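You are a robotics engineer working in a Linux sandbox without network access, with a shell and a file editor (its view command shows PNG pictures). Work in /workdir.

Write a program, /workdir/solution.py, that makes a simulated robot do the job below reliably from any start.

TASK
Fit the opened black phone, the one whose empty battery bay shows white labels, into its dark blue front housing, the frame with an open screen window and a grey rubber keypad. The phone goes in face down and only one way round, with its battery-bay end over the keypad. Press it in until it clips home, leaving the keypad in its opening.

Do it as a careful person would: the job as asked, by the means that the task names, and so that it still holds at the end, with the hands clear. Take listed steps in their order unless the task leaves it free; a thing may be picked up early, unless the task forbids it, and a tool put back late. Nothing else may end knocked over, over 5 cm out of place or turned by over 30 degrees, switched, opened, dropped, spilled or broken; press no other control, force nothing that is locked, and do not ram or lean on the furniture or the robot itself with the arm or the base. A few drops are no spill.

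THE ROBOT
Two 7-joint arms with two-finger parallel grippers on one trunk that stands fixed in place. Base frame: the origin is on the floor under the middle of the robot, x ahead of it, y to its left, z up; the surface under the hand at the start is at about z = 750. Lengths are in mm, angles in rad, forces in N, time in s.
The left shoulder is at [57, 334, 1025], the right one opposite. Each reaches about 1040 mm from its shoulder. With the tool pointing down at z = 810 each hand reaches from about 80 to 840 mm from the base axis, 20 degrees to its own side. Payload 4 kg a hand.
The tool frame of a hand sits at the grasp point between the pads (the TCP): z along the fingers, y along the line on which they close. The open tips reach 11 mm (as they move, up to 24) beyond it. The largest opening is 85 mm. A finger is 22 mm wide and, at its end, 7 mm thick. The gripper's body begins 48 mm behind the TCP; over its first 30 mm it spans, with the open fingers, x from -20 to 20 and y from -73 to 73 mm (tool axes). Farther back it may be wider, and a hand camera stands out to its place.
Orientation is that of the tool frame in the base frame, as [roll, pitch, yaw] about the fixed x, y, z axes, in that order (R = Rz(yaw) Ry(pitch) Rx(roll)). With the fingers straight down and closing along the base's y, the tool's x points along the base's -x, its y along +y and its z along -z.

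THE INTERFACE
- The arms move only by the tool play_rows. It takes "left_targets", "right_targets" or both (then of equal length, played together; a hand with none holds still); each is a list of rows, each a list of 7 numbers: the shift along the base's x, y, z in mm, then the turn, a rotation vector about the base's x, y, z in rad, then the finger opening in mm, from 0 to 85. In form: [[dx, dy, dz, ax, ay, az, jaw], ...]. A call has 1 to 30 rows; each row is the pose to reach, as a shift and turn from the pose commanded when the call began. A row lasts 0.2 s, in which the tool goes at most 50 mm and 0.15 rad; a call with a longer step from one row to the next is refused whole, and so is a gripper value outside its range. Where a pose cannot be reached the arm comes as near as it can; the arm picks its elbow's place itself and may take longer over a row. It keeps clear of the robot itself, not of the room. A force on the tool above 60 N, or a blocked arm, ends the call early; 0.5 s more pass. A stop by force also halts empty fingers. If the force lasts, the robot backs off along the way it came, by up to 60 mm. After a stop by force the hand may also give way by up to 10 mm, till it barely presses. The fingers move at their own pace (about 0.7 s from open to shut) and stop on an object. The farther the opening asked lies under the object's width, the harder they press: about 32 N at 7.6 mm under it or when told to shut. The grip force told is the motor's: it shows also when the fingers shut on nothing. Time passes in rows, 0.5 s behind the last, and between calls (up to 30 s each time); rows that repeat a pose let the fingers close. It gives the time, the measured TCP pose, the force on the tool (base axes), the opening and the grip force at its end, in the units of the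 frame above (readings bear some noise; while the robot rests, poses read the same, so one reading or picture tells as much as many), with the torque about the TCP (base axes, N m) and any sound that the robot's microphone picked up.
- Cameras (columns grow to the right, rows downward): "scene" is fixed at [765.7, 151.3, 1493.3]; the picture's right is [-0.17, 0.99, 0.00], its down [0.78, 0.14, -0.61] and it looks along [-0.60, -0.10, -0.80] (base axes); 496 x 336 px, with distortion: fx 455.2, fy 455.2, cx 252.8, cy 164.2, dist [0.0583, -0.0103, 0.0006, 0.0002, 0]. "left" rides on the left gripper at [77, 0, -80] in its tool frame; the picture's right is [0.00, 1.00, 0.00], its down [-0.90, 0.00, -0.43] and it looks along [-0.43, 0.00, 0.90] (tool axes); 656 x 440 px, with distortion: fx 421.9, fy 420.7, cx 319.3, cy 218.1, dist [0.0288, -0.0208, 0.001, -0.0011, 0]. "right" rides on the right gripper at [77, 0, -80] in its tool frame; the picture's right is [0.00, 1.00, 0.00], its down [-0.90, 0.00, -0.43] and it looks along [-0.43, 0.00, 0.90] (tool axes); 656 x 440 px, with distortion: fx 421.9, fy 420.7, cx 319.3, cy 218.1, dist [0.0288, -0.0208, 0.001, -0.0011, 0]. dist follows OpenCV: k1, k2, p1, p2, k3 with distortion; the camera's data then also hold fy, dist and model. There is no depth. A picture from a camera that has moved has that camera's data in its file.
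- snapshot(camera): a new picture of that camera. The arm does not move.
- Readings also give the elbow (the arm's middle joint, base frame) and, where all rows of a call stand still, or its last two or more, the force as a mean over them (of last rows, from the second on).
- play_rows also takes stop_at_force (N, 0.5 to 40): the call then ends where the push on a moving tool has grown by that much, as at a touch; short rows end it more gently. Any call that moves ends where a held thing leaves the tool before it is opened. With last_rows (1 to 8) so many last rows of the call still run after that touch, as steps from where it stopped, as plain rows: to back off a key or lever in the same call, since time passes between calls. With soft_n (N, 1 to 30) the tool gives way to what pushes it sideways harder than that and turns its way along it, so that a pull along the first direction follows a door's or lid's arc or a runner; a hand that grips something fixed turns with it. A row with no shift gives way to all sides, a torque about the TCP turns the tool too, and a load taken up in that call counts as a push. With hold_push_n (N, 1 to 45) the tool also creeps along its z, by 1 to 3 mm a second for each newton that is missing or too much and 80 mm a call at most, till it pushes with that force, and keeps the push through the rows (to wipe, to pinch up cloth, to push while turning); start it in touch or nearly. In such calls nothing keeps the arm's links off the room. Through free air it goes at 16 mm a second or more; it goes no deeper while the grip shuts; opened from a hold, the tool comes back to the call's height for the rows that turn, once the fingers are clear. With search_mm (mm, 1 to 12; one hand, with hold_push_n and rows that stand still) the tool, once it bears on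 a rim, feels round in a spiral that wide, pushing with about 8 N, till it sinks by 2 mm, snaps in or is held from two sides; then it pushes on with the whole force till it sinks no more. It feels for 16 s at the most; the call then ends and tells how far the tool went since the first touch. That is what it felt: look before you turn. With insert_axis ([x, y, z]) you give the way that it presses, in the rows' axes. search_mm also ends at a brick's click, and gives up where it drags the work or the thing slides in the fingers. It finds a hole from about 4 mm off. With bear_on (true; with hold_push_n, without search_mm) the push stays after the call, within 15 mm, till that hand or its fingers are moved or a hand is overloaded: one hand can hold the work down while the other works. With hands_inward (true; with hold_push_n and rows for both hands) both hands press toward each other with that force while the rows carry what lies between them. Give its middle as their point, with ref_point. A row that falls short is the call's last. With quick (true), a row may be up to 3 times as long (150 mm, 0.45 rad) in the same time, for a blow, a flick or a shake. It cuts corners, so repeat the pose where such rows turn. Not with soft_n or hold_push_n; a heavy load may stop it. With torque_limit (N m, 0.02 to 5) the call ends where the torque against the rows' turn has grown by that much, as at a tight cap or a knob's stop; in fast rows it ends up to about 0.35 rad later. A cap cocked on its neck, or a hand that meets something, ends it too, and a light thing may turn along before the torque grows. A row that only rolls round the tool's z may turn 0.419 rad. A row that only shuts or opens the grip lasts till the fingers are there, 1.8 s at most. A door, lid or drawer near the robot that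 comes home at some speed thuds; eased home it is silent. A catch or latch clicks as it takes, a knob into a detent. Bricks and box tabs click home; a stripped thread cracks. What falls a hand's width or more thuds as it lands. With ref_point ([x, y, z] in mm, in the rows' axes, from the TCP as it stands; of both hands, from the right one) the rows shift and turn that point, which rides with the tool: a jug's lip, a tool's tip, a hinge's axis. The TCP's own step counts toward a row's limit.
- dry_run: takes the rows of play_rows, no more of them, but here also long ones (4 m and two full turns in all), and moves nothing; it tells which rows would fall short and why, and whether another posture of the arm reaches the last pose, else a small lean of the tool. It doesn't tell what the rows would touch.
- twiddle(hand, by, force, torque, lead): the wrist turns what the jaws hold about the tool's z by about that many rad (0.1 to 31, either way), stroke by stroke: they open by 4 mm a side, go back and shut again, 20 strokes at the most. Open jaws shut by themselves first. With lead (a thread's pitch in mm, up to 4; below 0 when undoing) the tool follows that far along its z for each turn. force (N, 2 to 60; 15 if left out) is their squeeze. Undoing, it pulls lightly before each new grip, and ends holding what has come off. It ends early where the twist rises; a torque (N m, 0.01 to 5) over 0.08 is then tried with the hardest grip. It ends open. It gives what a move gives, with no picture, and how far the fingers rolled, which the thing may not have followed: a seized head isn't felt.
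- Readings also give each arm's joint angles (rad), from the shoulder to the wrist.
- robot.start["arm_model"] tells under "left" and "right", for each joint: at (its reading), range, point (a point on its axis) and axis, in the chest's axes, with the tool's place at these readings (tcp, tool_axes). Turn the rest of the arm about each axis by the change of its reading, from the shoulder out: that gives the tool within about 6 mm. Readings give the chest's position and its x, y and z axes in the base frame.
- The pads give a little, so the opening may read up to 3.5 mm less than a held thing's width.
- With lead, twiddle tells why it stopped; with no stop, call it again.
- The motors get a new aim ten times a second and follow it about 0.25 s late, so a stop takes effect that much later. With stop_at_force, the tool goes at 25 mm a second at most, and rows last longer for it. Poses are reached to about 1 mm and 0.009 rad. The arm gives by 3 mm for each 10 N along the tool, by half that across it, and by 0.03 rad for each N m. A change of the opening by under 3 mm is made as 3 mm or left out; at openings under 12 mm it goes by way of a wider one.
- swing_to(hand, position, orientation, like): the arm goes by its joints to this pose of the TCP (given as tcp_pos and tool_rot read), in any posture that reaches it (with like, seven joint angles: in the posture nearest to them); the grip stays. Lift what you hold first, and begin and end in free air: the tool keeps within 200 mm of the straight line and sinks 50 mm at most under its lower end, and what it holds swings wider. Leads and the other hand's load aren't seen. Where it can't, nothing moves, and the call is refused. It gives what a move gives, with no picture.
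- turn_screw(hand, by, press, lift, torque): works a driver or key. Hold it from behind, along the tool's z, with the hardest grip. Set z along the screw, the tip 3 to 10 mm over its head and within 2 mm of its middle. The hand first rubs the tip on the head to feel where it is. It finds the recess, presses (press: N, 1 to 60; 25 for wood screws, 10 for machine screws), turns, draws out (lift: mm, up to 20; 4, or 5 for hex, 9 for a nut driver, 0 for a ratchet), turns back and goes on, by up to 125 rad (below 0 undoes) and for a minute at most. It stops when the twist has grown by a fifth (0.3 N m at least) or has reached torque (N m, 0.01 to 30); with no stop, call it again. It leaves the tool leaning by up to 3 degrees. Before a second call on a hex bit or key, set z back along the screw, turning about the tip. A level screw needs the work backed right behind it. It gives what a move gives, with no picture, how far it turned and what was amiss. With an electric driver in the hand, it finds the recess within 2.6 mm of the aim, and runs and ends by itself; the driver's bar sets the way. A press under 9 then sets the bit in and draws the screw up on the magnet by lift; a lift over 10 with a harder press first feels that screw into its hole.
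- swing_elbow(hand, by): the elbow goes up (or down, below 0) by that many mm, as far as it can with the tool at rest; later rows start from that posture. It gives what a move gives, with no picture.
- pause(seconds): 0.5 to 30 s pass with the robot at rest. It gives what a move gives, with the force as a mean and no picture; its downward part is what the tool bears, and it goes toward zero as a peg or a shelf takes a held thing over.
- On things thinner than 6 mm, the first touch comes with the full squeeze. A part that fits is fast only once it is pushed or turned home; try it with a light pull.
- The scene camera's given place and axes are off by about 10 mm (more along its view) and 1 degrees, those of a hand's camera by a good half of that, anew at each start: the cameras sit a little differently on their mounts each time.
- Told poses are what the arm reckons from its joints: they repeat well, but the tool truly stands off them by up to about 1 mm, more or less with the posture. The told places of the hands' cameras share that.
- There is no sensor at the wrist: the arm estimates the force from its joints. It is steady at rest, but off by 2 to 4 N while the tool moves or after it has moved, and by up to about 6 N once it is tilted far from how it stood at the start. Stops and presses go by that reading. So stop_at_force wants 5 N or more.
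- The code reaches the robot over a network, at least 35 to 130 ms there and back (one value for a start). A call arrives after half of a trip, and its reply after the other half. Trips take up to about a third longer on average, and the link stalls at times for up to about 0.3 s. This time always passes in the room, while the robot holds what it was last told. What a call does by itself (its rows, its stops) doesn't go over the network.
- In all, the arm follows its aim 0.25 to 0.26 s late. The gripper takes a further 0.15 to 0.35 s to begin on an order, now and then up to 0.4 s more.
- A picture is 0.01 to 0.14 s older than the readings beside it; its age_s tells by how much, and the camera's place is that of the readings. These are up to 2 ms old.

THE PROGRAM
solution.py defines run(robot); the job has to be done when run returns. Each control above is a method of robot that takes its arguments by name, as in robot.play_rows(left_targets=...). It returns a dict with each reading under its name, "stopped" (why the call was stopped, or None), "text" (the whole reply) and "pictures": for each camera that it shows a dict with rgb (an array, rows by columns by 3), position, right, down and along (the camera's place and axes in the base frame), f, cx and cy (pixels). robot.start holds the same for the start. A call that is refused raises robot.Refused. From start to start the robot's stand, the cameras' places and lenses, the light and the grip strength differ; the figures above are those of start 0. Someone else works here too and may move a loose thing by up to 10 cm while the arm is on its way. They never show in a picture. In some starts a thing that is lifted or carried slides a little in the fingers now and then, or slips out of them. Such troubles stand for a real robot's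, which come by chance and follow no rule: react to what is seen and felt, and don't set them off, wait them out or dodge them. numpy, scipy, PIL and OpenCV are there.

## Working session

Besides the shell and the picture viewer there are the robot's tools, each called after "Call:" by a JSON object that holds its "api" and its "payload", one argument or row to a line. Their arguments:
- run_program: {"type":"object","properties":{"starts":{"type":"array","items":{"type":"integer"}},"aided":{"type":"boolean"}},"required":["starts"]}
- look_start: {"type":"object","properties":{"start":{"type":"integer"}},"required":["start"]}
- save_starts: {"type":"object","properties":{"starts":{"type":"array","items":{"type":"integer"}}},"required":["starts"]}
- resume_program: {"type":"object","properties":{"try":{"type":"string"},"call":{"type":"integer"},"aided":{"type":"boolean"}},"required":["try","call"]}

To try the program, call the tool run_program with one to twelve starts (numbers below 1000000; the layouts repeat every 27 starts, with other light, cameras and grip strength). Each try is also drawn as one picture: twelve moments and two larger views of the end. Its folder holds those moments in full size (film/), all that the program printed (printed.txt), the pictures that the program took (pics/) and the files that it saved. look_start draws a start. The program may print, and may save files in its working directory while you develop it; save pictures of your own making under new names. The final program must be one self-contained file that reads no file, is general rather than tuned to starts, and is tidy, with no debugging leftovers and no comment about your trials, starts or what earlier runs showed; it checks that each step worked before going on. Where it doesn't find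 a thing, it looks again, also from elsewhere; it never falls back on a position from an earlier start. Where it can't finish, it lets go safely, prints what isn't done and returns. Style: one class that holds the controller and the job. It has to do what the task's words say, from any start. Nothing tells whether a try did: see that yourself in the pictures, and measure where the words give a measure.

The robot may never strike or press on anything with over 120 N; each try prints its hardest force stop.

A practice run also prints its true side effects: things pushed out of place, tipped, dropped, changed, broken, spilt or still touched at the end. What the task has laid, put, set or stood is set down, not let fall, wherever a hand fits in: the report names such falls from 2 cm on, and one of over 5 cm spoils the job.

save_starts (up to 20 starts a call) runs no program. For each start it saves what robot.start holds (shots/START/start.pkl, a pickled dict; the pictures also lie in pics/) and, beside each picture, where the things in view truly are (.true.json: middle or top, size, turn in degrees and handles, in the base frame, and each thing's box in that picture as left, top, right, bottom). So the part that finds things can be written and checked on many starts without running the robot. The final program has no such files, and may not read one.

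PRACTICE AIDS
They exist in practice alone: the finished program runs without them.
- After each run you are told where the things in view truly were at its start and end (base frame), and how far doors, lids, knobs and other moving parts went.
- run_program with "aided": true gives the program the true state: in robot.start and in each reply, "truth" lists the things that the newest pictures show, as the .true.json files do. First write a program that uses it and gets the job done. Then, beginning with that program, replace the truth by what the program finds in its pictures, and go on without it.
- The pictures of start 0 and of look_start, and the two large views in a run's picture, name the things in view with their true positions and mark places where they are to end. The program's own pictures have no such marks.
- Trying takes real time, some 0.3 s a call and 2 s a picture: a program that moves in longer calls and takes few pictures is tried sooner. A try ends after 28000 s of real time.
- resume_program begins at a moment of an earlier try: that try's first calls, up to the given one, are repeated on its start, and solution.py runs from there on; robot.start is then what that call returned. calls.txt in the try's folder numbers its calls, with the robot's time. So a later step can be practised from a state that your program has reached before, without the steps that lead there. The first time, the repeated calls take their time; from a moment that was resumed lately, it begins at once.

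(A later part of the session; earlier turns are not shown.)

Call:
{"api": "run_program", "payload": {
  "starts": [301,310,312,303,320,347,227,25,14,329]
}}

```text
start 301: the program ran to its end; ended at 97 s after 71 calls; force stops 0; side effects: none; picture: runs/030_start301/film.png
truly, at the start (base frame, mm): phone front housing middle [410.0, 40.0, 754.0], turned 90.0 degrees; hot air station middle [545.0, -366.0, 817.0], turned -90.0 degrees; hot air handpiece middle [584.0, -288.0, 795.0], turned -180.0 degrees; hot air cradle middle [593.0, -288.0, 780.0], turned 90.0 degrees; red screwdriver middle [536.0, -138.0, 756.0], turned 98.0 degrees; loudspeaker module middle [705.0, -205.0, 752.0], turned 140.0 degrees; yellow screwdriver middle [513.0, -128.0, 756.0], turned 87.0 degrees; board brush middle [625.0, -120.0, 758.0], turned 94.0 degrees; cracked phone shell middle [702.0, -165.0, 753.0], turned 91.0 degrees; meter stand middle [787.0, -354.0, 768.0], turned to 0.0 degrees (shut 74.0, open 0.0); glue cap middle [767.0, -207.0, 766.0], turned 90.0 degrees; board shield middle [695.0, -130.0, 752.0], turned 93.0 degrees; hot air station plug middle [510.0, 250.0, 783.0], turned 90.0 degrees; multimeter middle [848.0, -344.0, 805.0], turned 99.0 degrees; hot air hose middle [795.0, -417.0, 755.0]; screen glue tube middle [767.0, -146.0, 758.0], turned 90.0 degrees
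truly, at the end (base frame, mm): phone front housing middle [410.0, 41.0, 754.0], turned 90.0 degrees; opened keypad phone middle [410.0, 41.0, 759.0], turned 90.0 degrees; rubber keypad middle [441.0, 41.0, 751.0], turned 90.0 degrees; hot air station flex middle [513.0, 18.0, 757.0]; parts tray middle [550.0, -5.0, 759.0], turned 92.0 degrees; grey phone battery middle [545.0, 100.0, 753.0], turned 172.0 degrees; blue phone battery middle [605.0, 75.0, 753.0], turned -160.0 degrees; hot air station plug middle [510.0, 250.0, 783.0], turned 90.0 degrees; yellow screwdriver middle [513.0, -128.0, 756.0], turned 87.0 degrees; black phone charger middle [510.0, 444.0, 792.0], turned 90.0 degrees; red screwdriver middle [536.0, -138.0, 756.0], turned 98.0 degrees; charging hub plug middle [510.0, 347.0, 783.0], turned 90.0 degrees; board brush middle [625.0, -120.0, 758.0], turned 94.0 degrees; green flux lid middle [698.0, -22.0, 771.0], turned -100.0 degrees; flux jar middle [698.0, -22.0, 762.0], turned -100.0 degrees; cream socket adaptor middle [739.0, 133.0, 841.0], turned 80.0 degrees
truly, parts that move: meter stand turns from 74 (shut) to 0 (open) degrees: 0 at the start, 0 to 0 on the way, 0 at the end
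posture 2.5 [0.548, 0.731, 0.96, 1.415, -0.602, 1.306, -2.695] -> 17.9 [370.2, 20.2, 1019.9, -0.0, 0.0, -0.0] [0.312, 0.555, -0.897, 1.407, 0.429, 1.389, 1.927] [269.0, -271.0, 1385.0] None [-0.7, -1.0, -2.4]
49 finished False 0.4 -140.0 10.9 -1.2 0.0 0.0 
60 gauge_tips None bench 748.92 top 10.78 err 0.43 tcp 777.43 
80 insert True -1.1 1.4 13.5 -0.1 0.3 0.1 snap=False
   t=82 heard=snap, click stopped= z=780.6 w=46.4
84 press None  snap=True
87 pull_test True G -0.1 -0.4 -18.6 0.1 0.3 -0.1 
96 finished True -0.1 0.4 13.9 0.1 0.0 0.1 
The phone is clipped into its housing.

start 310: the program ran to its end; ended at 98 s after 70 calls; force stops 0; side effects: none; picture: runs/030_start310/film.png
truly, at the start (base frame, mm): phone front housing middle [410.0, 40.0, 754.0], turned 90.0 degrees; hot air station middle [545.0, -366.0, 817.0], turned -90.0 degrees; hot air handpiece middle [584.0, -288.0, 795.0], turned -180.0 degrees; hot air heat knob middle [469.0, -352.0, 808.0], turned to -0.0 degrees (shut -120.0, open 120.0); hot air switch middle [474.0, -395.0, 807.0], turned to 12.0 degrees (shut 12.0, open -12.0); hot air station plug middle [510.0, 250.0, 783.0], turned 90.0 degrees; hot air cradle middle [593.0, -288.0, 780.0], turned 90.0 degrees; charging hub plug middle [510.0, 347.0, 783.0], turned 90.0 degrees; grey phone battery middle [545.0, 100.0, 753.0], turned 172.0 degrees; meter hold button middle [826.0, -313.0, 831.0], slid to -0.0 (shut 0.0, open 2.0); cream socket adaptor middle [739.0, 133.0, 841.0], turned 80.0 degrees; red screwdriver middle [536.0, -138.0, 756.0], turned 98.0 degrees; blue phone battery middle [605.0, 75.0, 753.0], turned -160.0 degrees; meter stand middle [787.0, -354.0, 768.0], turned to 0.0 degrees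 (shut 74.0, open 0.0); loudspeaker module middle [705.0, -205.0, 752.0], turned 140.0 degrees; hot air station flex middle [513.0, 18.0, 757.0]
truly, at the end (base frame, mm): phone front housing middle [410.0, 40.0, 754.0], turned 90.0 degrees; opened keypad phone middle [411.0, 40.0, 759.0], turned 90.0 degrees; rubber keypad middle [441.0, 40.0, 751.0], turned 90.0 degrees; hot air station flex middle [513.0, 18.0, 757.0]; parts tray middle [550.0, -5.0, 759.0], turned 92.0 degrees; grey phone battery middle [545.0, 100.0, 753.0], turned 172.0 degrees; blue phone battery middle [605.0, 75.0, 753.0], turned -160.0 degrees; hot air station plug middle [510.0, 250.0, 783.0], turned 90.0 degrees; yellow screwdriver middle [513.0, -128.0, 756.0], turned 87.0 degrees; red screwdriver middle [536.0, -138.0, 756.0], turned 98.0 degrees; charging hub plug middle [510.0, 347.0, 783.0], turned 90.0 degrees; board brush middle [625.0, -120.0, 758.0], turned 94.0 degrees; green flux lid middle [698.0, -22.0, 771.0], turned -100.0 degrees; flux jar middle [698.0, -22.0, 762.0], turned -100.0 degrees; cream socket adaptor middle [739.0, 133.0, 841.0], turned 80.0 degrees; board shield middle [695.0, -130.0, 752.0], turned 93.0 degrees
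truly, parts that move: hot air heat knob turns from -120 (shut) to 120 (open) degrees: -0 at the start, -0 to -0 on the way, -0 at the end; hot air switch turns from 12 (shut) to -12 (open) degrees: 12 at the start, 12 to 12 on the way, 12 at the end; meter hold button slides from 0 (shut) to 2 (open) mm: -0 at the start, -0 to -0 on the way, -0 at the end; meter stand turns from 74 (shut) to 0 (open) degrees: 0 at the start, 0 to 0 on the way, 0 at the end
posture 2.2 [0.469, 0.686, 0.937, 1.356, -0.548, 1.368, -2.677] -> 17.4 [369.7, 20.4, 1020.1, 0.0, 0.0, -0.0] [0.312, 0.548, -0.895, 1.414, 0.428, 1.381, 1.929] [267.0, -271.1, 1386.1] None [0.7, -0.3, -1.7]
50 finished False 0.2 -139.8 10.7 -1.2 -0.4 -0.1 
61 gauge_tips None bench 749.18 top 11.00 err 0.10 tcp 777.57 
81 insert True -1.0 1.5 13.3 -0.3 -0.0 0.1 snap=False
   t=83 heard=snap stopped= z=779.7 w=46.4
85 press None  snap=True
88 pull_test True G 0.5 0.5 -17.6 -0.2 -0.4 -0.0 
96 finished True 0.4 -0.0 13.9 0.1 -0.2 0.2 
The phone is clipped into its housing.

start 312: the program ran to its end; ended at 99 s after 70 calls; force stops 0; side effects: none; picture: runs/030_start312/film.png
truly, at the start (base frame, mm): phone front housing middle [410.0, 40.0, 754.0], turned 90.0 degrees; hot air station middle [545.0, -366.0, 817.0], turned -90.0 degrees; hot air heat knob middle [469.0, -352.0, 808.0], turned to -0.0 degrees (shut -120.0, open 120.0); hot air switch middle [474.0, -395.0, 807.0], turned to 12.0 degrees (shut 12.0, open -12.0); hot air station plug middle [510.0, 250.0, 783.0], turned 90.0 degrees; hot air handpiece middle [584.0, -288.0, 795.0], turned -180.0 degrees; hot air cradle middle [593.0, -288.0, 780.0], turned 90.0 degrees; grey phone battery middle [545.0, 100.0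, 753.0], turned 172.0 degrees; charging hub plug middle [510.0, 347.0, 783.0], turned 90.0 degrees; blue phone battery middle [605.0, 75.0, 753.0], turned -160.0 degrees; hot air station flex middle [513.0, 18.0, 757.0]; rubber keypad middle [441.0, 40.0, 751.0], turned 90.0 degrees; cream socket adaptor middle [739.0, 133.0, 841.0], turned 80.0 degrees; red screwdriver middle [536.0, -138.0, 756.0], turned 98.0 degrees; yellow screwdriver middle [513.0, -128.0, 756.0], turned 87.0 degrees; steel power unit middle [730.0, 212.0, 786.0], turned 107.0 degrees
truly, at the end (base frame, mm): phone front housing middle [410.0, 40.0, 754.0], turned 90.0 degrees; opened keypad phone middle [410.0, 40.0, 759.0], turned 90.0 degrees; rubber keypad middle [441.0, 40.0, 751.0], turned 90.0 degrees; hot air station flex middle [513.0, 18.0, 757.0]; parts tray middle [550.0, -5.0, 759.0], turned 92.0 degrees; grey phone battery middle [545.0, 100.0, 753.0], turned 172.0 degrees; blue phone battery middle [605.0, 75.0, 753.0], turned -160.0 degrees; hot air station plug middle [510.0, 250.0, 783.0], turned 90.0 degrees; yellow screwdriver middle [513.0, -128.0, 756.0], turned 87.0 degrees; black phone charger middle [510.0, 444.0, 792.0], turned 90.0 degrees; red screwdriver middle [536.0, -138.0, 756.0], turned 98.0 degrees; charging hub plug middle [510.0, 347.0, 783.0], turned 90.0 degrees; board brush middle [625.0, -120.0, 758.0], turned 94.0 degrees; green flux lid middle [698.0, -22.0, 771.0], turned -100.0 degrees; flux jar middle [698.0, -22.0, 762.0], turned -100.0 degrees; cream socket adaptor middle [739.0, 133.0, 841.0], turned 80.0 degrees
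truly, parts that move: hot air heat knob turns from -120 (shut) to 120 (open) degrees: -0 at the start, -0 to -0 on the way, -0 at the end; hot air switch turns from 12 (shut) to -12 (open) degrees: 12 at the start, 12 to 12 on the way, 12 at the end; meter stand turns from 74 (shut) to 0 (open) degrees: 0 at the start, 0 to 0 on the way, 0 at the end
posture 3.0 [0.684, 0.7, 1.194, 1.587, -0.668, 1.319, -2.538] -> 18.0 [370.2, 20.1, 1020.1, -0.0, -0.0, -0.0] [0.321, 0.543, -0.876, 1.414, 0.421, 1.377, 1.936] [264.0, -270.0, 1388.0] None [-0.5, -0.3, -0.4]
50 finished False 0.3 -139.8 10.7 -1.3 -0.1 0.0 
61 gauge_tips None bench 748.59 top 10.76 err 0.92 tcp 777.55 
81 insert True -0.8 2.0 13.8 -0.2 -0.4 0.2 snap=False
   t=84 heard=snap, click stopped= z=779.9 w=46.4
85 press None  snap=True
88 pull_test True G 0.2 -0.1 -18.4 0.5 0.3 -0.2 
97 finished True 0.0 0.3 14.1 0.0 0.2 0.1 
The phone is clipped into its housing.

start 303: the program ran to its end; ended at 86 s after 72 calls; force stops 0; side effects: none; picture: runs/030_start303/film.png
truly, at the start (base frame, mm): phone front housing middle [410.0, 140.0, 754.0], turned 90.0 degrees; hot air station plug middle [510.0, 350.0, 783.0], turned 90.0 degrees; charging hub plug middle [510.0, 447.0, 783.0], turned 90.0 degrees; black phone charger middle [510.0, 544.0, 792.0], turned 90.0 degrees; cream socket adaptor middle [739.0, 233.0, 841.0], turned 80.0 degrees; steel power unit middle [730.0, 311.0, 786.0], turned 107.0 degrees; grey phone battery middle [545.0, 200.0, 753.0], turned 172.0 degrees; hot air heat knob middle [469.0, -252.0, 808.0], turned to -0.0 degrees (shut -120.0, open 120.0); hot air station middle [545.0, -266.0, 817.0], turned -90.0 degrees; yellow screwdriver middle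 [513.0, -28.0, 756.0], turned 87.0 degrees; blue phone battery middle [605.0, 175.0, 753.0], turned -160.0 degrees; red screwdriver middle [536.0, -38.0, 756.0], turned 98.0 degrees; hot air handpiece middle [584.0, -188.0, 795.0], turned -180.0 degrees; opened keypad phone middle [410.0, 0.0, 756.0], turned 90.0 degrees; hot air switch middle [474.0, -295.0, 807.0], turned to 12.0 degrees (shut 12.0, open -12.0); hot air station flex middle [513.0, 118.0, 757.0]
truly, at the end (base frame, mm): phone front housing middle [411.0, 140.0, 754.0], turned 90.0 degrees; opened keypad phone middle [412.0, 140.0, 759.0], turned 90.0 degrees; rubber keypad middle [442.0, 140.0, 751.0], turned 90.0 degrees; hot air station flex middle [513.0, 118.0, 757.0]; parts tray middle [550.0, 95.0, 759.0], turned 92.0 degrees; grey phone battery middle [545.0, 200.0, 753.0], turned 172.0 degrees; blue phone battery middle [605.0, 175.0, 753.0], turned -160.0 degrees; hot air station plug middle [510.0, 350.0, 783.0], turned 90.0 degrees; yellow screwdriver middle [513.0, -28.0, 756.0], turned 87.0 degrees; charging hub plug middle [510.0, 447.0, 783.0], turned 90.0 degrees; red screwdriver middle [536.0, -38.0, 756.0], turned 98.0 degrees; black phone charger middle [510.0, 544.0, 792.0], turned 90.0 degrees; board brush middle [625.0, -20.0, 758.0], turned 94.0 degrees; green flux lid middle [698.0, 78.0, 771.0], turned -100.0 degrees; flux jar middle [698.0, 78.0, 762.0], turned -100.0 degrees; cream socket adaptor middle [739.0, 233.0, 841.0], turned 80.0 degrees
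truly, parts that move: hot air heat knob turns from -120 (shut) to 120 (open) degrees: -0 at the start, -0 to -0 on the way, -0 at the end; hot air switch turns from 12 (shut) to -12 (open) degrees: 12 at the start, 12 to 12 on the way, 12 at the end
posture 1.4 [0.206, 0.403, -0.508, 1.4, 0.195, 1.388, 2.426] -> 3.6 [369.8, 20.2, 1020.1, -0.0, -0.0, 0.0] [0.312, 0.552, -0.899, 1.412, 0.433, 1.388, 1.927] [267.9, -271.0, 1386.1] None [-0.7, 0.5, 1.2]
35 finished False -0.2 -140.1 10.7 -1.0 -0.1 -0.0 
45 gauge_tips None bench 749.04 top 10.86 err 0.85 tcp 778.04 
   t=64 heard=snap stopped= z=781.3 w=46.8
65 insert True -0.8 2.0 13.9 -0.1 0.2 -0.0 snap=True
72 press None  snap=False
76 pull_test True G -0.5 -0.4 -16.7 -0.1 0.2 -0.1 
84 finished True 1.2 0.3 14.0 -0.1 0.1 0.2 
The phone is clipped into its housing.

start 320: the program ran to its end; ended at 84 s after 71 calls; force stops 0; side effects: none; picture: runs/030_start320/film.png
truly, at the start (base frame, mm): phone front housing middle [410.0, 40.0, 754.0], turned 90.0 degrees; hot air handpiece middle [584.0, -288.0, 795.0], turned -180.0 degrees; hot air station middle [545.0, -366.0, 817.0], turned -90.0 degrees; hot air cradle middle [593.0, -288.0, 780.0], turned 90.0 degrees; red screwdriver middle [536.0, -138.0, 756.0], turned 98.0 degrees; yellow screwdriver middle [513.0, -128.0, 756.0], turned 87.0 degrees; board brush middle [625.0, -120.0, 758.0], turned 94.0 degrees; hot air station plug middle [510.0, 250.0, 783.0], turned 90.0 degrees; loudspeaker module middle [705.0, -205.0, 752.0], turned 140.0 degrees; cracked phone shell middle [702.0, -165.0, 753.0], turned 91.0 degrees; board shield middle [695.0, -130.0, 752.0], turned 93.0 degrees; charging hub plug middle [510.0, 347.0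, 783.0], turned 90.0 degrees; glue cap middle [767.0, -207.0, 766.0], turned 90.0 degrees; screen glue tube middle [767.0, -146.0, 758.0], turned 90.0 degrees; meter stand middle [787.0, -354.0, 768.0], turned to 0.0 degrees (shut 74.0, open 0.0); grey phone battery middle [545.0, 100.0, 753.0], turned 172.0 degrees
truly, at the end (base frame, mm): phone front housing middle [411.0, 40.0, 754.0], turned 90.0 degrees; opened keypad phone middle [411.0, 40.0, 759.0], turned 90.0 degrees; rubber keypad middle [442.0, 40.0, 751.0], turned 90.0 degrees; hot air station flex middle [513.0, 18.0, 757.0]; parts tray middle [550.0, -5.0, 759.0], turned 92.0 degrees; grey phone battery middle [545.0, 100.0, 753.0], turned 172.0 degrees; blue phone battery middle [605.0, 75.0, 753.0], turned -160.0 degrees; hot air station plug middle [510.0, 250.0, 783.0], turned 90.0 degrees; yellow screwdriver middle [513.0, -128.0, 756.0], turned 87.0 degrees; black phone charger middle [510.0, 444.0, 792.0], turned 90.0 degrees; red screwdriver middle [536.0, -138.0, 756.0], turned 98.0 degrees; charging hub plug middle [510.0, 347.0, 783.0], turned 90.0 degrees; soldering station plug middle [510.0, 541.0, 783.0], turned 90.0 degrees; board brush middle [625.0, -120.0, 758.0], turned 94.0 degrees; green flux lid middle [698.0, -22.0, 771.0], turned -100.0 degrees; flux jar middle [698.0, -22.0, 762.0], turned -100.0 degrees
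truly, parts that move: meter stand turns from 74 (shut) to 0 (open) degrees: 0 at the start, 0 to 0 on the way, 0 at the end
posture 1.9 [-0.393, 0.792, -1.009, 1.403, 0.674, 1.311, 2.492] -> 5.7 [368.9, 20.3, 1020.3, -0.01, -0.0, -0.0] [0.312, 0.552, -0.902, 1.412, 0.436, 1.388, 1.918] [268.0, -271.0, 1385.9] None [-0.4, -0.3, 1.5]
37 finished False -0.2 -139.9 10.9 -1.1 -0.1 0.0 
47 gauge_tips None bench 748.92 top 10.79 err 0.35 tcp 777.35 
67 insert True -1.4 1.7 13.7 0.1 -0.2 -0.1 snap=False
   t=69 heard=snap stopped= z=779.8 w=46.4
70 press None  snap=True
74 pull_test True G -0.1 -0.1 -18.2 0.3 0.3 -0.1 
82 finished True 0.7 -0.3 13.8 -0.1 -0.0 -0.1 
The phone is clipped into its housing.

start 347: the program ran to its end; ended at 87 s after 71 calls; force stops 0; side effects: none; picture: runs/030_start347/film.png
truly, at the start (base frame, mm): phone front housing middle [410.0, 40.0, 754.0], turned 90.0 degrees; hot air station middle [545.0, -366.0, 817.0], turned -90.0 degrees; hot air station plug middle [510.0, 250.0, 783.0], turned 90.0 degrees; hot air heat knob middle [469.0, -352.0, 808.0], turned to -0.0 degrees (shut -120.0, open 120.0); hot air handpiece middle [584.0, -288.0, 795.0], turned -180.0 degrees; hot air switch middle [474.0, -395.0, 807.0], turned to 12.0 degrees (shut 12.0, open -12.0); charging hub plug middle [510.0, 347.0, 783.0], turned 90.0 degrees; hot air cradle middle [593.0, -288.0, 780.0], turned 90.0 degrees; grey phone battery middle [545.0, 100.0, 753.0], turned 172.0 degrees; cream socket adaptor middle [739.0, 133.0, 841.0], turned 80.0 degrees; steel power unit middle [730.0, 212.0, 786.0], turned 107.0 degrees; blue phone battery middle [605.0, 75.0, 753.0], turned -160.0 degrees; red screwdriver middle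 [536.0, -138.0, 756.0], turned 98.0 degrees; yellow screwdriver middle [513.0, -128.0, 756.0], turned 87.0 degrees; hot air station flex middle [513.0, 18.0, 757.0]; rubber keypad middle [441.0, 40.0, 751.0], turned 90.0 degrees
truly, at the end (base frame, mm): phone front housing middle [410.0, 40.0, 754.0], turned 90.0 degrees; opened keypad phone middle [411.0, 40.0, 759.0], turned 90.0 degrees; rubber keypad middle [441.0, 40.0, 751.0], turned 90.0 degrees; hot air station flex middle [513.0, 18.0, 757.0]; parts tray middle [550.0, -5.0, 759.0], turned 92.0 degrees; grey phone battery middle [545.0, 100.0, 753.0], turned 172.0 degrees; blue phone battery middle [605.0, 75.0, 753.0], turned -160.0 degrees; hot air station plug middle [510.0, 250.0, 783.0], turned 90.0 degrees; yellow screwdriver middle [513.0, -128.0, 756.0], turned 87.0 degrees; black phone charger middle [510.0, 444.0, 792.0], turned 90.0 degrees; red screwdriver middle [536.0, -138.0, 756.0], turned 98.0 degrees; charging hub plug middle [510.0, 347.0, 783.0], turned 90.0 degrees; board brush middle [625.0, -120.0, 758.0], turned 94.0 degrees; green flux lid middle [698.0, -22.0, 771.0], turned -100.0 degrees; flux jar middle [698.0, -22.0, 762.0], turned -100.0 degrees; cream socket adaptor middle [739.0, 133.0, 841.0], turned 80.0 degrees
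truly, parts that move: hot air heat knob turns from -120 (shut) to 120 (open) degrees: -0 at the start, -0 to -0 on the way, -0 at the end; hot air switch turns from 12 (shut) to -12 (open) degrees: 12 at the start, 12 to 12 on the way, 12 at the end; meter stand turns from 74 (shut) to 0 (open) degrees: 0 at the start, 0 to 0 on the way, 0 at the end
posture 2.2 [-0.571, 0.744, -1.127, 1.464, 0.675, 1.36, 2.548] -> 6.2 [369.5, 20.0, 1020.5, -0.0, -0.0, 0.0] [0.309, 0.553, -0.904, 1.41, 0.436, 1.389, 1.927] [269.0, -271.1, 1384.9] None [0.2, -2.8, 0.8]
38 finished False -0.8 -140.2 11.1 -1.2 -0.2 -0.2 
48 gauge_tips None bench 749.25 top 10.98 err 0.23 tcp 777.75 
69 insert True -1.5 1.7 14.3 -0.1 0.2 0.0 snap=False
   t=72 heard=snap stopped= z=780.5 w=46.8
73 press None  snap=True
76 pull_test True G 0.5 -0.3 -18.4 0.7 -0.3 0.5 
85 finished True 0.2 0.3 14.0 0.0 -0.1 -0.3 
The phone is clipped into its housing.

start 227: the program ran to its end; ended at 152 s after 129 calls; force stops 0; side effects: none; picture: runs/030_start227/film.png
truly, at the start (base frame, mm): phone front housing middle [410.0, 90.0, 754.0], turned 90.0 degrees; hot air station plug middle [510.0, 300.0, 783.0], turned 90.0 degrees; hot air station middle [545.0, -316.0, 817.0], turned -90.0 degrees; grey phone battery middle [545.0, 150.0, 753.0], turned 172.0 degrees; hot air heat knob middle [469.0, -302.0, 808.0], turned to -0.0 degrees (shut -120.0, open 120.0); charging hub plug middle [510.0, 397.0, 783.0], turned 90.0 degrees; hot air handpiece middle [584.0, -238.0, 795.0], turned -180.0 degrees; hot air switch middle [474.0, -345.0, 807.0], turned to 12.0 degrees (shut 12.0, open -12.0); rubber keypad middle [441.0, 90.0, 751.0], turned 90.0 degrees; blue phone battery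 middle [605.0, 125.0, 753.0], turned -160.0 degrees; hot air station flex middle [513.0, 68.0, 757.0]; cream socket adaptor middle [739.0, 183.0, 841.0], turned 80.0 degrees; red screwdriver middle [536.0, -88.0, 756.0], turned 98.0 degrees; yellow screwdriver middle [513.0, -78.0, 756.0], turned 87.0 degrees; hot air cradle middle [593.0, -238.0, 780.0], turned 90.0 degrees; parts tray middle [550.0, 45.0, 759.0], turned 92.0 degrees
truly, at the end (base frame, mm): phone front housing middle [410.0, 90.0, 754.0], turned 90.0 degrees; opened keypad phone middle [411.0, 90.0, 759.0], turned 90.0 degrees; rubber keypad middle [441.0, 89.0, 751.0], turned 90.0 degrees; hot air station flex middle [513.0, 68.0, 757.0]; parts tray middle [550.0, 45.0, 759.0], turned 92.0 degrees; grey phone battery middle [545.0, 150.0, 753.0], turned 172.0 degrees; blue phone battery middle [605.0, 125.0, 753.0], turned -160.0 degrees; hot air station plug middle [510.0, 300.0, 783.0], turned 90.0 degrees; yellow screwdriver middle [513.0, -78.0, 756.0], turned 87.0 degrees; black phone charger middle [510.0, 494.0, 792.0], turned 90.0 degrees; charging hub plug middle [510.0, 397.0, 783.0], turned 90.0 degrees; red screwdriver middle [536.0, -88.0, 756.0], turned 98.0 degrees; board brush middle [625.0, -70.0, 758.0], turned 94.0 degrees; cream socket adaptor middle [739.0, 183.0, 841.0], turned 80.0 degrees; board shield middle [695.0, -80.0, 752.0], turned 93.0 degrees; steel power unit middle [730.0, 261.0, 786.0], turned 107.0 degrees
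truly, parts that move: hot air heat knob turns from -120 (shut) to 120 (open) degrees: -0 at the start, -0 to -0 on the way, -0 at the end; hot air switch turns from 12 (shut) to -12 (open) degrees: 12 at the start, 12 to 12 on the way, 12 at the end
posture 2.0 [-0.223, 0.536, -0.888, 1.36, 0.412, 1.436, 2.494] -> 4.5 [370.0, 19.8, 1020.2, 0.0, 0.0, -0.0] [0.321, 0.541, -0.871, 1.414, 0.414, 1.375, 1.941] [263.9, -270.0, 1388.0] None [0.4, 0.8, -0.2]
37 finished False 0.5 -140.0 10.8 -1.2 0.1 -0.0 
47 gauge_tips None bench 749.63 top 10.64 err -0.24 tcp 777.32 
   t=61 heard=None stopped= 3 (right hand): the held thing left the tool; z=791.5 w=35.1
Setback: the phone slipped out of the fingers.
68 finished False -0.8 -59.3 10.6 -1.4 -0.0 1.5 
82 draw_clear None 1.4 -82.6 10.7 -1.3 0.0 -7.8 
   t=93 heard=None stopped= 6 (right hand): the held thing left the tool; z=791.3 w=37.7
Setback: the phone slipped out of the fingers.
98 finished False 0.8 -11.3 17.8 -2.6 -0.8 0.7 
   t=108 heard=None stopped= 3 (right hand): the held thing left the tool; z=790.7 w=36.6
Setback: the phone slipped out of the fingers.
113 finished False 0.6 -43.0 14.4 9.9 0.1 -0.4 
134 insert True -1.3 1.2 14.2 -0.1 0.2 -0.2 snap=False
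   t=136 heard=snap, click stopped= z=779.4 w=46.6
137 press None  snap=True
142 pull_test True G -0.3 0.0 -16.3 0.0 0.2 0.1 
151 finished True 0.0 -1.8 13.7 -0.2 0.0 0.2 
The phone is clipped into its housing.

start 25: the program ran to its end; ended at 85 s after 69 calls; force stops 0; side effects: none; picture: runs/030_start25/film.png
truly, at the start (base frame, mm): phone front housing middle [410.0, 90.0, 754.0], turned 90.0 degrees; hot air station plug middle [510.0, 300.0, 783.0], turned 90.0 degrees; hot air heat knob middle [469.0, -302.0, 808.0], turned to -0.0 degrees (shut -120.0, open 120.0); grey phone battery middle [545.0, 150.0, 753.0], turned 172.0 degrees; cream socket adaptor middle [739.0, 183.0, 841.0], turned 80.0 degrees; hot air station middle [545.0, -316.0, 817.0], turned -90.0 degrees; yellow screwdriver middle [513.0, -78.0, 756.0], turned 87.0 degrees; hot air station flex middle [513.0, 68.0, 757.0]; blue phone battery middle [605.0, 125.0, 753.0], turned -160.0 degrees; opened keypad phone middle [410.0, -50.0, 756.0], turned 90.0 degrees; red screwdriver middle [536.0, -88.0, 756.0], turned 98.0 degrees; rubber keypad middle [441.0, 90.0, 751.0], turned 90.0 degrees; hot air switch middle [474.0, -345.0, 807.0], turned to 12.0 degrees (shut 12.0, open -12.0); hot air handpiece middle [584.0, -238.0, 795.0], turned -180.0 degrees; charging hub plug middle [510.0, 397.0, 783.0], turned 90.0 degrees; parts tray middle [550.0, 45.0, 759.0], turned 92.0 degrees
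truly, at the end (base frame, mm): phone front housing middle [410.0, 90.0, 754.0], turned 90.0 degrees; opened keypad phone middle [410.0, 90.0, 759.0], turned 90.0 degrees; rubber keypad middle [441.0, 90.0, 751.0], turned 90.0 degrees; hot air station flex middle [513.0, 68.0, 757.0]; parts tray middle [550.0, 45.0, 759.0], turned 92.0 degrees; grey phone battery middle [545.0, 150.0, 753.0], turned 172.0 degrees; blue phone battery middle [605.0, 125.0, 753.0], turned -160.0 degrees; hot air station plug middle [510.0, 300.0, 783.0], turned 90.0 degrees; yellow screwdriver middle [513.0, -78.0, 756.0], turned 87.0 degrees; charging hub plug middle [510.0, 397.0, 783.0], turned 90.0 degrees; red screwdriver middle [536.0, -88.0, 756.0], turned 98.0 degrees; board brush middle [625.0, -70.0, 758.0], turned 94.0 degrees; green flux lid middle [698.0, 28.0, 771.0], turned -100.0 degrees; flux jar middle [698.0, 28.0, 762.0], turned -100.0 degrees; cream socket adaptor middle [739.0, 183.0, 841.0], turned 80.0 degrees; board shield middle [695.0, -80.0, 752.0], turned 93.0 degrees
truly, parts that move: hot air heat knob turns from -120 (shut) to 120 (open) degrees: -0 at the start, -0 to -0 on the way, -0 at the end; hot air switch turns from 12 (shut) to -12 (open) degrees: 12 at the start, 12 to 12 on the way, 12 at the end
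posture 2.1 [-0.056, 0.349, -0.712, 1.52, 0.23, 1.358, 2.468] -> 4.5 [369.4, 21.0, 1019.6, -0.0, -0.0, 0.0] [0.316, 0.552, -0.894, 1.41, 0.429, 1.384, 1.925] [267.9, -270.1, 1386.1] None [-0.1, -1.0, -0.2]
36 finished False -1.1 -139.9 10.7 -1.3 -0.2 -0.1 
   t=44 heard=None stopped= 8 (right hand): the force on the tool changed z=785.2 w=14.5
47 gauge_tips None bench 749.24 top 10.97 err 0.25 tcp 777.75 
68 insert True -1.7 1.8 13.5 0.3 0.1 -0.2 snap=False
   t=70 heard=snap, click stopped= z=779.9 w=46.5
71 press None  snap=True
75 pull_test True G 0.2 0.0 -17.5 0.6 0.0 0.2 
83 finished True -0.3 -0.0 13.9 0.1 -0.1 -0.2 
The phone is clipped into its housing.

start 14: the program ran to its end; ended at 95 s after 83 calls; force stops 0; side effects: none; picture: runs/030_start14/film.png
truly, at the start (base frame, mm): phone front housing middle [410.0, 90.0, 754.0], turned 90.0 degrees; cream socket adaptor middle [739.0, 183.0, 841.0], turned 80.0 degrees; hot air station plug middle [510.0, 300.0, 783.0], turned 90.0 degrees; grey phone battery middle [545.0, 150.0, 753.0], turned 172.0 degrees; steel power unit middle [730.0, 262.0, 786.0], turned 107.0 degrees; blue phone battery middle [605.0, 125.0, 753.0], turned -160.0 degrees; hot air station middle [545.0, -316.0, 817.0], turned -90.0 degrees; hot air heat knob middle [469.0, -302.0, 808.0], turned to -0.0 degrees (shut -120.0, open 120.0); hot air handpiece middle [584.0, -238.0, 795.0], turned -180.0 degrees; charging hub plug middle [510.0, 397.0, 783.0], turned 90.0 degrees; hot air switch middle [474.0, -345.0, 807.0], turned to 12.0 degrees (shut 12.0, open -12.0); hot air station flex middle [513.0, 68.0, 757.0]; parts tray middle [550.0, 45.0, 759.0], turned 92.0 degrees; rubber keypad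 middle [441.0, 90.0, 751.0], turned 90.0 degrees; hot air cradle middle [593.0, -238.0, 780.0], turned 90.0 degrees; green flux lid middle [698.0, 28.0, 771.0], turned -100.0 degrees
truly, at the end (base frame, mm): phone front housing middle [410.0, 90.0, 754.0], turned 90.0 degrees; opened keypad phone middle [410.0, 90.0, 759.0], turned 90.0 degrees; hot air station flex middle [513.0, 68.0, 757.0]; parts tray middle [550.0, 45.0, 759.0], turned 92.0 degrees; grey phone battery middle [545.0, 150.0, 753.0], turned 172.0 degrees; blue phone battery middle [605.0, 125.0, 753.0], turned -160.0 degrees; hot air station plug middle [510.0, 300.0, 783.0], turned 90.0 degrees; yellow screwdriver middle [513.0, -78.0, 756.0], turned 87.0 degrees; charging hub plug middle [510.0, 397.0, 783.0], turned 90.0 degrees; red screwdriver middle [536.0, -88.0, 756.0], turned 98.0 degrees; board brush middle [625.0, -70.0, 758.0], turned 94.0 degrees; green flux lid middle [698.0, 28.0, 771.0], turned -100.0 degrees; flux jar middle [698.0, 28.0, 762.0], turned -100.0 degrees; cream socket adaptor middle [739.0, 183.0, 841.0], turned 80.0 degrees; board shield middle [695.0, -80.0, 752.0], turned 93.0 degrees; steel power unit middle [730.0, 262.0, 786.0], turned 107.0 degrees
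truly, parts that move: hot air heat knob turns from -120 (shut) to 120 (open) degrees: -0 at the start, -0 to -0 on the way, -0 at the end; hot air switch turns from 12 (shut) to -12 (open) degrees: 12 at the start, 12 to 12 on the way, 12 at the end
posture 2.1 [-0.29, 0.503, -0.873, 1.454, 0.387, 1.361, 2.543] -> 4.6 [370.1, 20.5, 1020.3, -0.0, -0.0, 0.0] [0.332, 0.534, -0.853, 1.415, 0.405, 1.37, 1.951] [261.1, -268.9, 1389.0] None [-1.3, -0.6, 0.3]
35 finished False -0.8 -140.2 9.9 -0.8 -0.5 -0.1 
   t=43 heard=None stopped= 8 (right hand): the force on the tool changed z=785.5 w=14.3
46 gauge_tips None bench 749.00 top 10.28 err 1.51 tcp 778.08 
   t=55 heard=None stopped= 3 (right hand): the held thing left the tool; z=791.7 w=37.1
Setback: the phone slipped out of the fingers.
60 finished False -1.2 -91.4 10.3 -1.0 -0.3 2.3 
79 insert True -1.1 1.7 14.0 -0.2 0.2 -0.3 snap=False
   t=81 heard=snap stopped= z=781.1 w=46.2
82 press None  snap=True
86 pull_test True G -0.7 0.1 -19.3 0.7 -0.1 0.2 
94 finished True -0.1 0.2 13.3 -0.0 -0.2 -0.2 
The phone is clipped into its housing.

start 329: the program ran to its end; ended at 89 s after 71 calls; force stops 0; side effects: none; picture: runs/030_start329/film.png
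truly, at the start (base frame, mm): phone front housing middle [410.0, 90.0, 754.0], turned 90.0 degrees; hot air handpiece middle [584.0, -238.0, 795.0], turned -180.0 degrees; hot air station plug middle [510.0, 300.0, 783.0], turned 90.0 degrees; red screwdriver middle [536.0, -88.0, 756.0], turned 98.0 degrees; yellow screwdriver middle [513.0, -78.0, 756.0], turned 87.0 degrees; hot air station middle [545.0, -316.0, 817.0], turned -90.0 degrees; hot air heat knob middle [469.0, -302.0, 808.0], turned to -0.0 degrees (shut -120.0, open 120.0); grey phone battery middle [545.0, 150.0, 753.0], turned 172.0 degrees; hot air cradle middle [593.0, -238.0, 780.0], turned 90.0 degrees; board brush middle [625.0, -70.0, 758.0], turned 94.0 degrees; hot air station flex middle [513.0, 68.0, 757.0]; blue phone battery middle [605.0, 125.0, 753.0], turned -160.0 degrees; rubber keypad middle [441.0, 90.0, 751.0], turned 90.0 degrees; opened keypad phone middle [410.0, -50.0, 756.0], turned 90.0 degrees; parts tray middle [550.0, 45.0, 759.0], turned 92.0 degrees; cream socket adaptor middle [739.0, 183.0, 841.0], turned 80.0 degrees
truly, at the end (base frame, mm): phone front housing middle [409.0, 90.0, 754.0], turned 90.0 degrees; opened keypad phone middle [410.0, 90.0, 759.0], turned 90.0 degrees; rubber keypad middle [441.0, 90.0, 751.0], turned 90.0 degrees; hot air station flex middle [513.0, 68.0, 757.0]; parts tray middle [550.0, 45.0, 759.0], turned 92.0 degrees; grey phone battery middle [545.0, 150.0, 753.0], turned 172.0 degrees; blue phone battery middle [605.0, 125.0, 753.0], turned -160.0 degrees; yellow screwdriver middle [513.0, -78.0, 756.0], turned 87.0 degrees; hot air station plug middle [510.0, 300.0, 783.0], turned 90.0 degrees; black phone charger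 middle [510.0, 494.0, 792.0], turned 90.0 degrees; charging hub plug middle [510.0, 397.0, 783.0], turned 90.0 degrees; red screwdriver middle [536.0, -88.0, 756.0], turned 98.0 degrees; board brush middle [625.0, -70.0, 758.0], turned 94.0 degrees; green flux lid middle [698.0, 28.0, 771.0], turned -100.0 degrees; cream socket adaptor middle [739.0, 183.0, 841.0], turned 80.0 degrees; board shield middle [695.0, -80.0, 752.0], turned 93.0 degrees
truly, parts that move: hot air heat knob turns from -120 (shut) to 120 (open) degrees: -0 at the start, -0 to -0 on the way, -0 at the end
posture 3.0 [-0.079, 0.621, -0.73, 1.473, 0.428, 1.211, 2.433] -> 6.4 [369.7, 20.0, 1020.4, -0.0, -0.0, 0.0] [0.318, 0.543, -0.881, 1.414, 0.419, 1.379, 1.936] [265.1, -271.0, 1388.0] None [0.3, -1.0, 0.4]
39 finished False -0.5 -139.8 10.7 -1.1 0.2 -0.0 
50 gauge_tips None bench 748.99 top 10.41 err 0.85 tcp 777.53 
71 insert True -1.1 1.6 13.6 -0.0 -0.1 -0.1 snap=False
   t=73 heard=snap, click, click stopped= z=779.5 w=46.4
75 press None  snap=True
78 pull_test True G 0.0 -0.5 -18.1 0.6 0.6 0.1 
87 finished True -0.6 0.1 13.6 0.2 0.2 0.2 
The phone is clipped into its housing.
```

```bash
cd /workdir && cp clean.py solution.py && cp clean.py tmp/clean_v031.py && python - <<'EOF'
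import ast,re
s=open('solution.py').read()
t=ast.parse(s)
names=set()
for n in ast.walk(t):
    if isinstance(n,(ast.FunctionDef,ast.ClassDef)): names.add(n.name)
for n in t.body:
    if isinstance(n,ast.Assign):
        for x in ast.walk(n.targets[0]):
            if isinstance(x,ast.Name): names.add(x.id)
    if isinstance(n,(ast.Import,ast.ImportFrom)):
        for a in n.names: names.add(a.asname or a.name)
print('used once:',[n for n in names if len(re.findall(r'\b'+n+r'\b',s))<2])
print('classes:',[n.name for n in t.body if isinstance(n,ast.ClassDef)])
print(re.findall(r'open\(|imread|imwrite|pickle|truth|sleep|\bstart \d|trial',s))
print(max(map(len,s.split('\n'))), len(s.split('\n')))
EOF
sed -n '/    def travel/,/    def set_jaw/p;/    def work/,$p' solution.py
```

```text
used once: ['__init__']
classes: ['PhoneFitter']
[]
102 776
    def travel(self, target, **options):
        """Moves the hand through free air and makes sure that it gets there."""
        for _ in range(3):
            if not self.move(target, **options):
                raise RuntimeError(f"the hand was stopped ({self.readings['stopped']})")
            if norm((self.hand() - target)[:3, 3]) < 3:
                return
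        if self.in_hand is None:
            self.take_posture()
        raise RuntimeError("the hand falls short of its aim")

    def rise(self, height):
        """Goes straight up until the TCP is at least this high over the bench."""
        missing = self.bench + height - self.hand()[2, 3]
        if missing > 0:
            self.move(pose(z=missing) @ self.hand())

    def take_posture(self):
        """Swings the arm, high over the bench, into a posture that leaves its joints room."""
        self.rise(270)
        try:
            self.note(self.robot.swing_to(hand="right", position=list(SURVEY_PLACES[0]),
                                          orientation=[np.pi, 0, np.pi], like=ARM_POSTURE))
            self.yaw = 0.0
        except self.robot.Refused as reason:
            print(f"The arm keeps its posture: {reason}.")

    def set_jaw(self, opening):
    def work(self):
        """Assembles until a fresh look confirms the result; tells whether one did."""
        for attempts_left in range(ATTEMPTS, -1, -1):
            try:
                if not self.prepared:
                    self.prepare()
                if self.finished():
                    return True
                if attempts_left:
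                    self.assemble()
            except (RuntimeError, self.robot.Refused) as setback:
                print(f"Setback: {setback}.")
                self.recover()
        return False

    def run(self):
        try:
            done = self.work()
        except LookupError as reason:
            print(f"Giving up: {reason}.")
            done = False
        self.rise(150)
        print("The phone is clipped into its housing." if done
              else "Not done: the phone is not clipped into its housing.")


def run(robot):
    PhoneFitter(robot).run()
```

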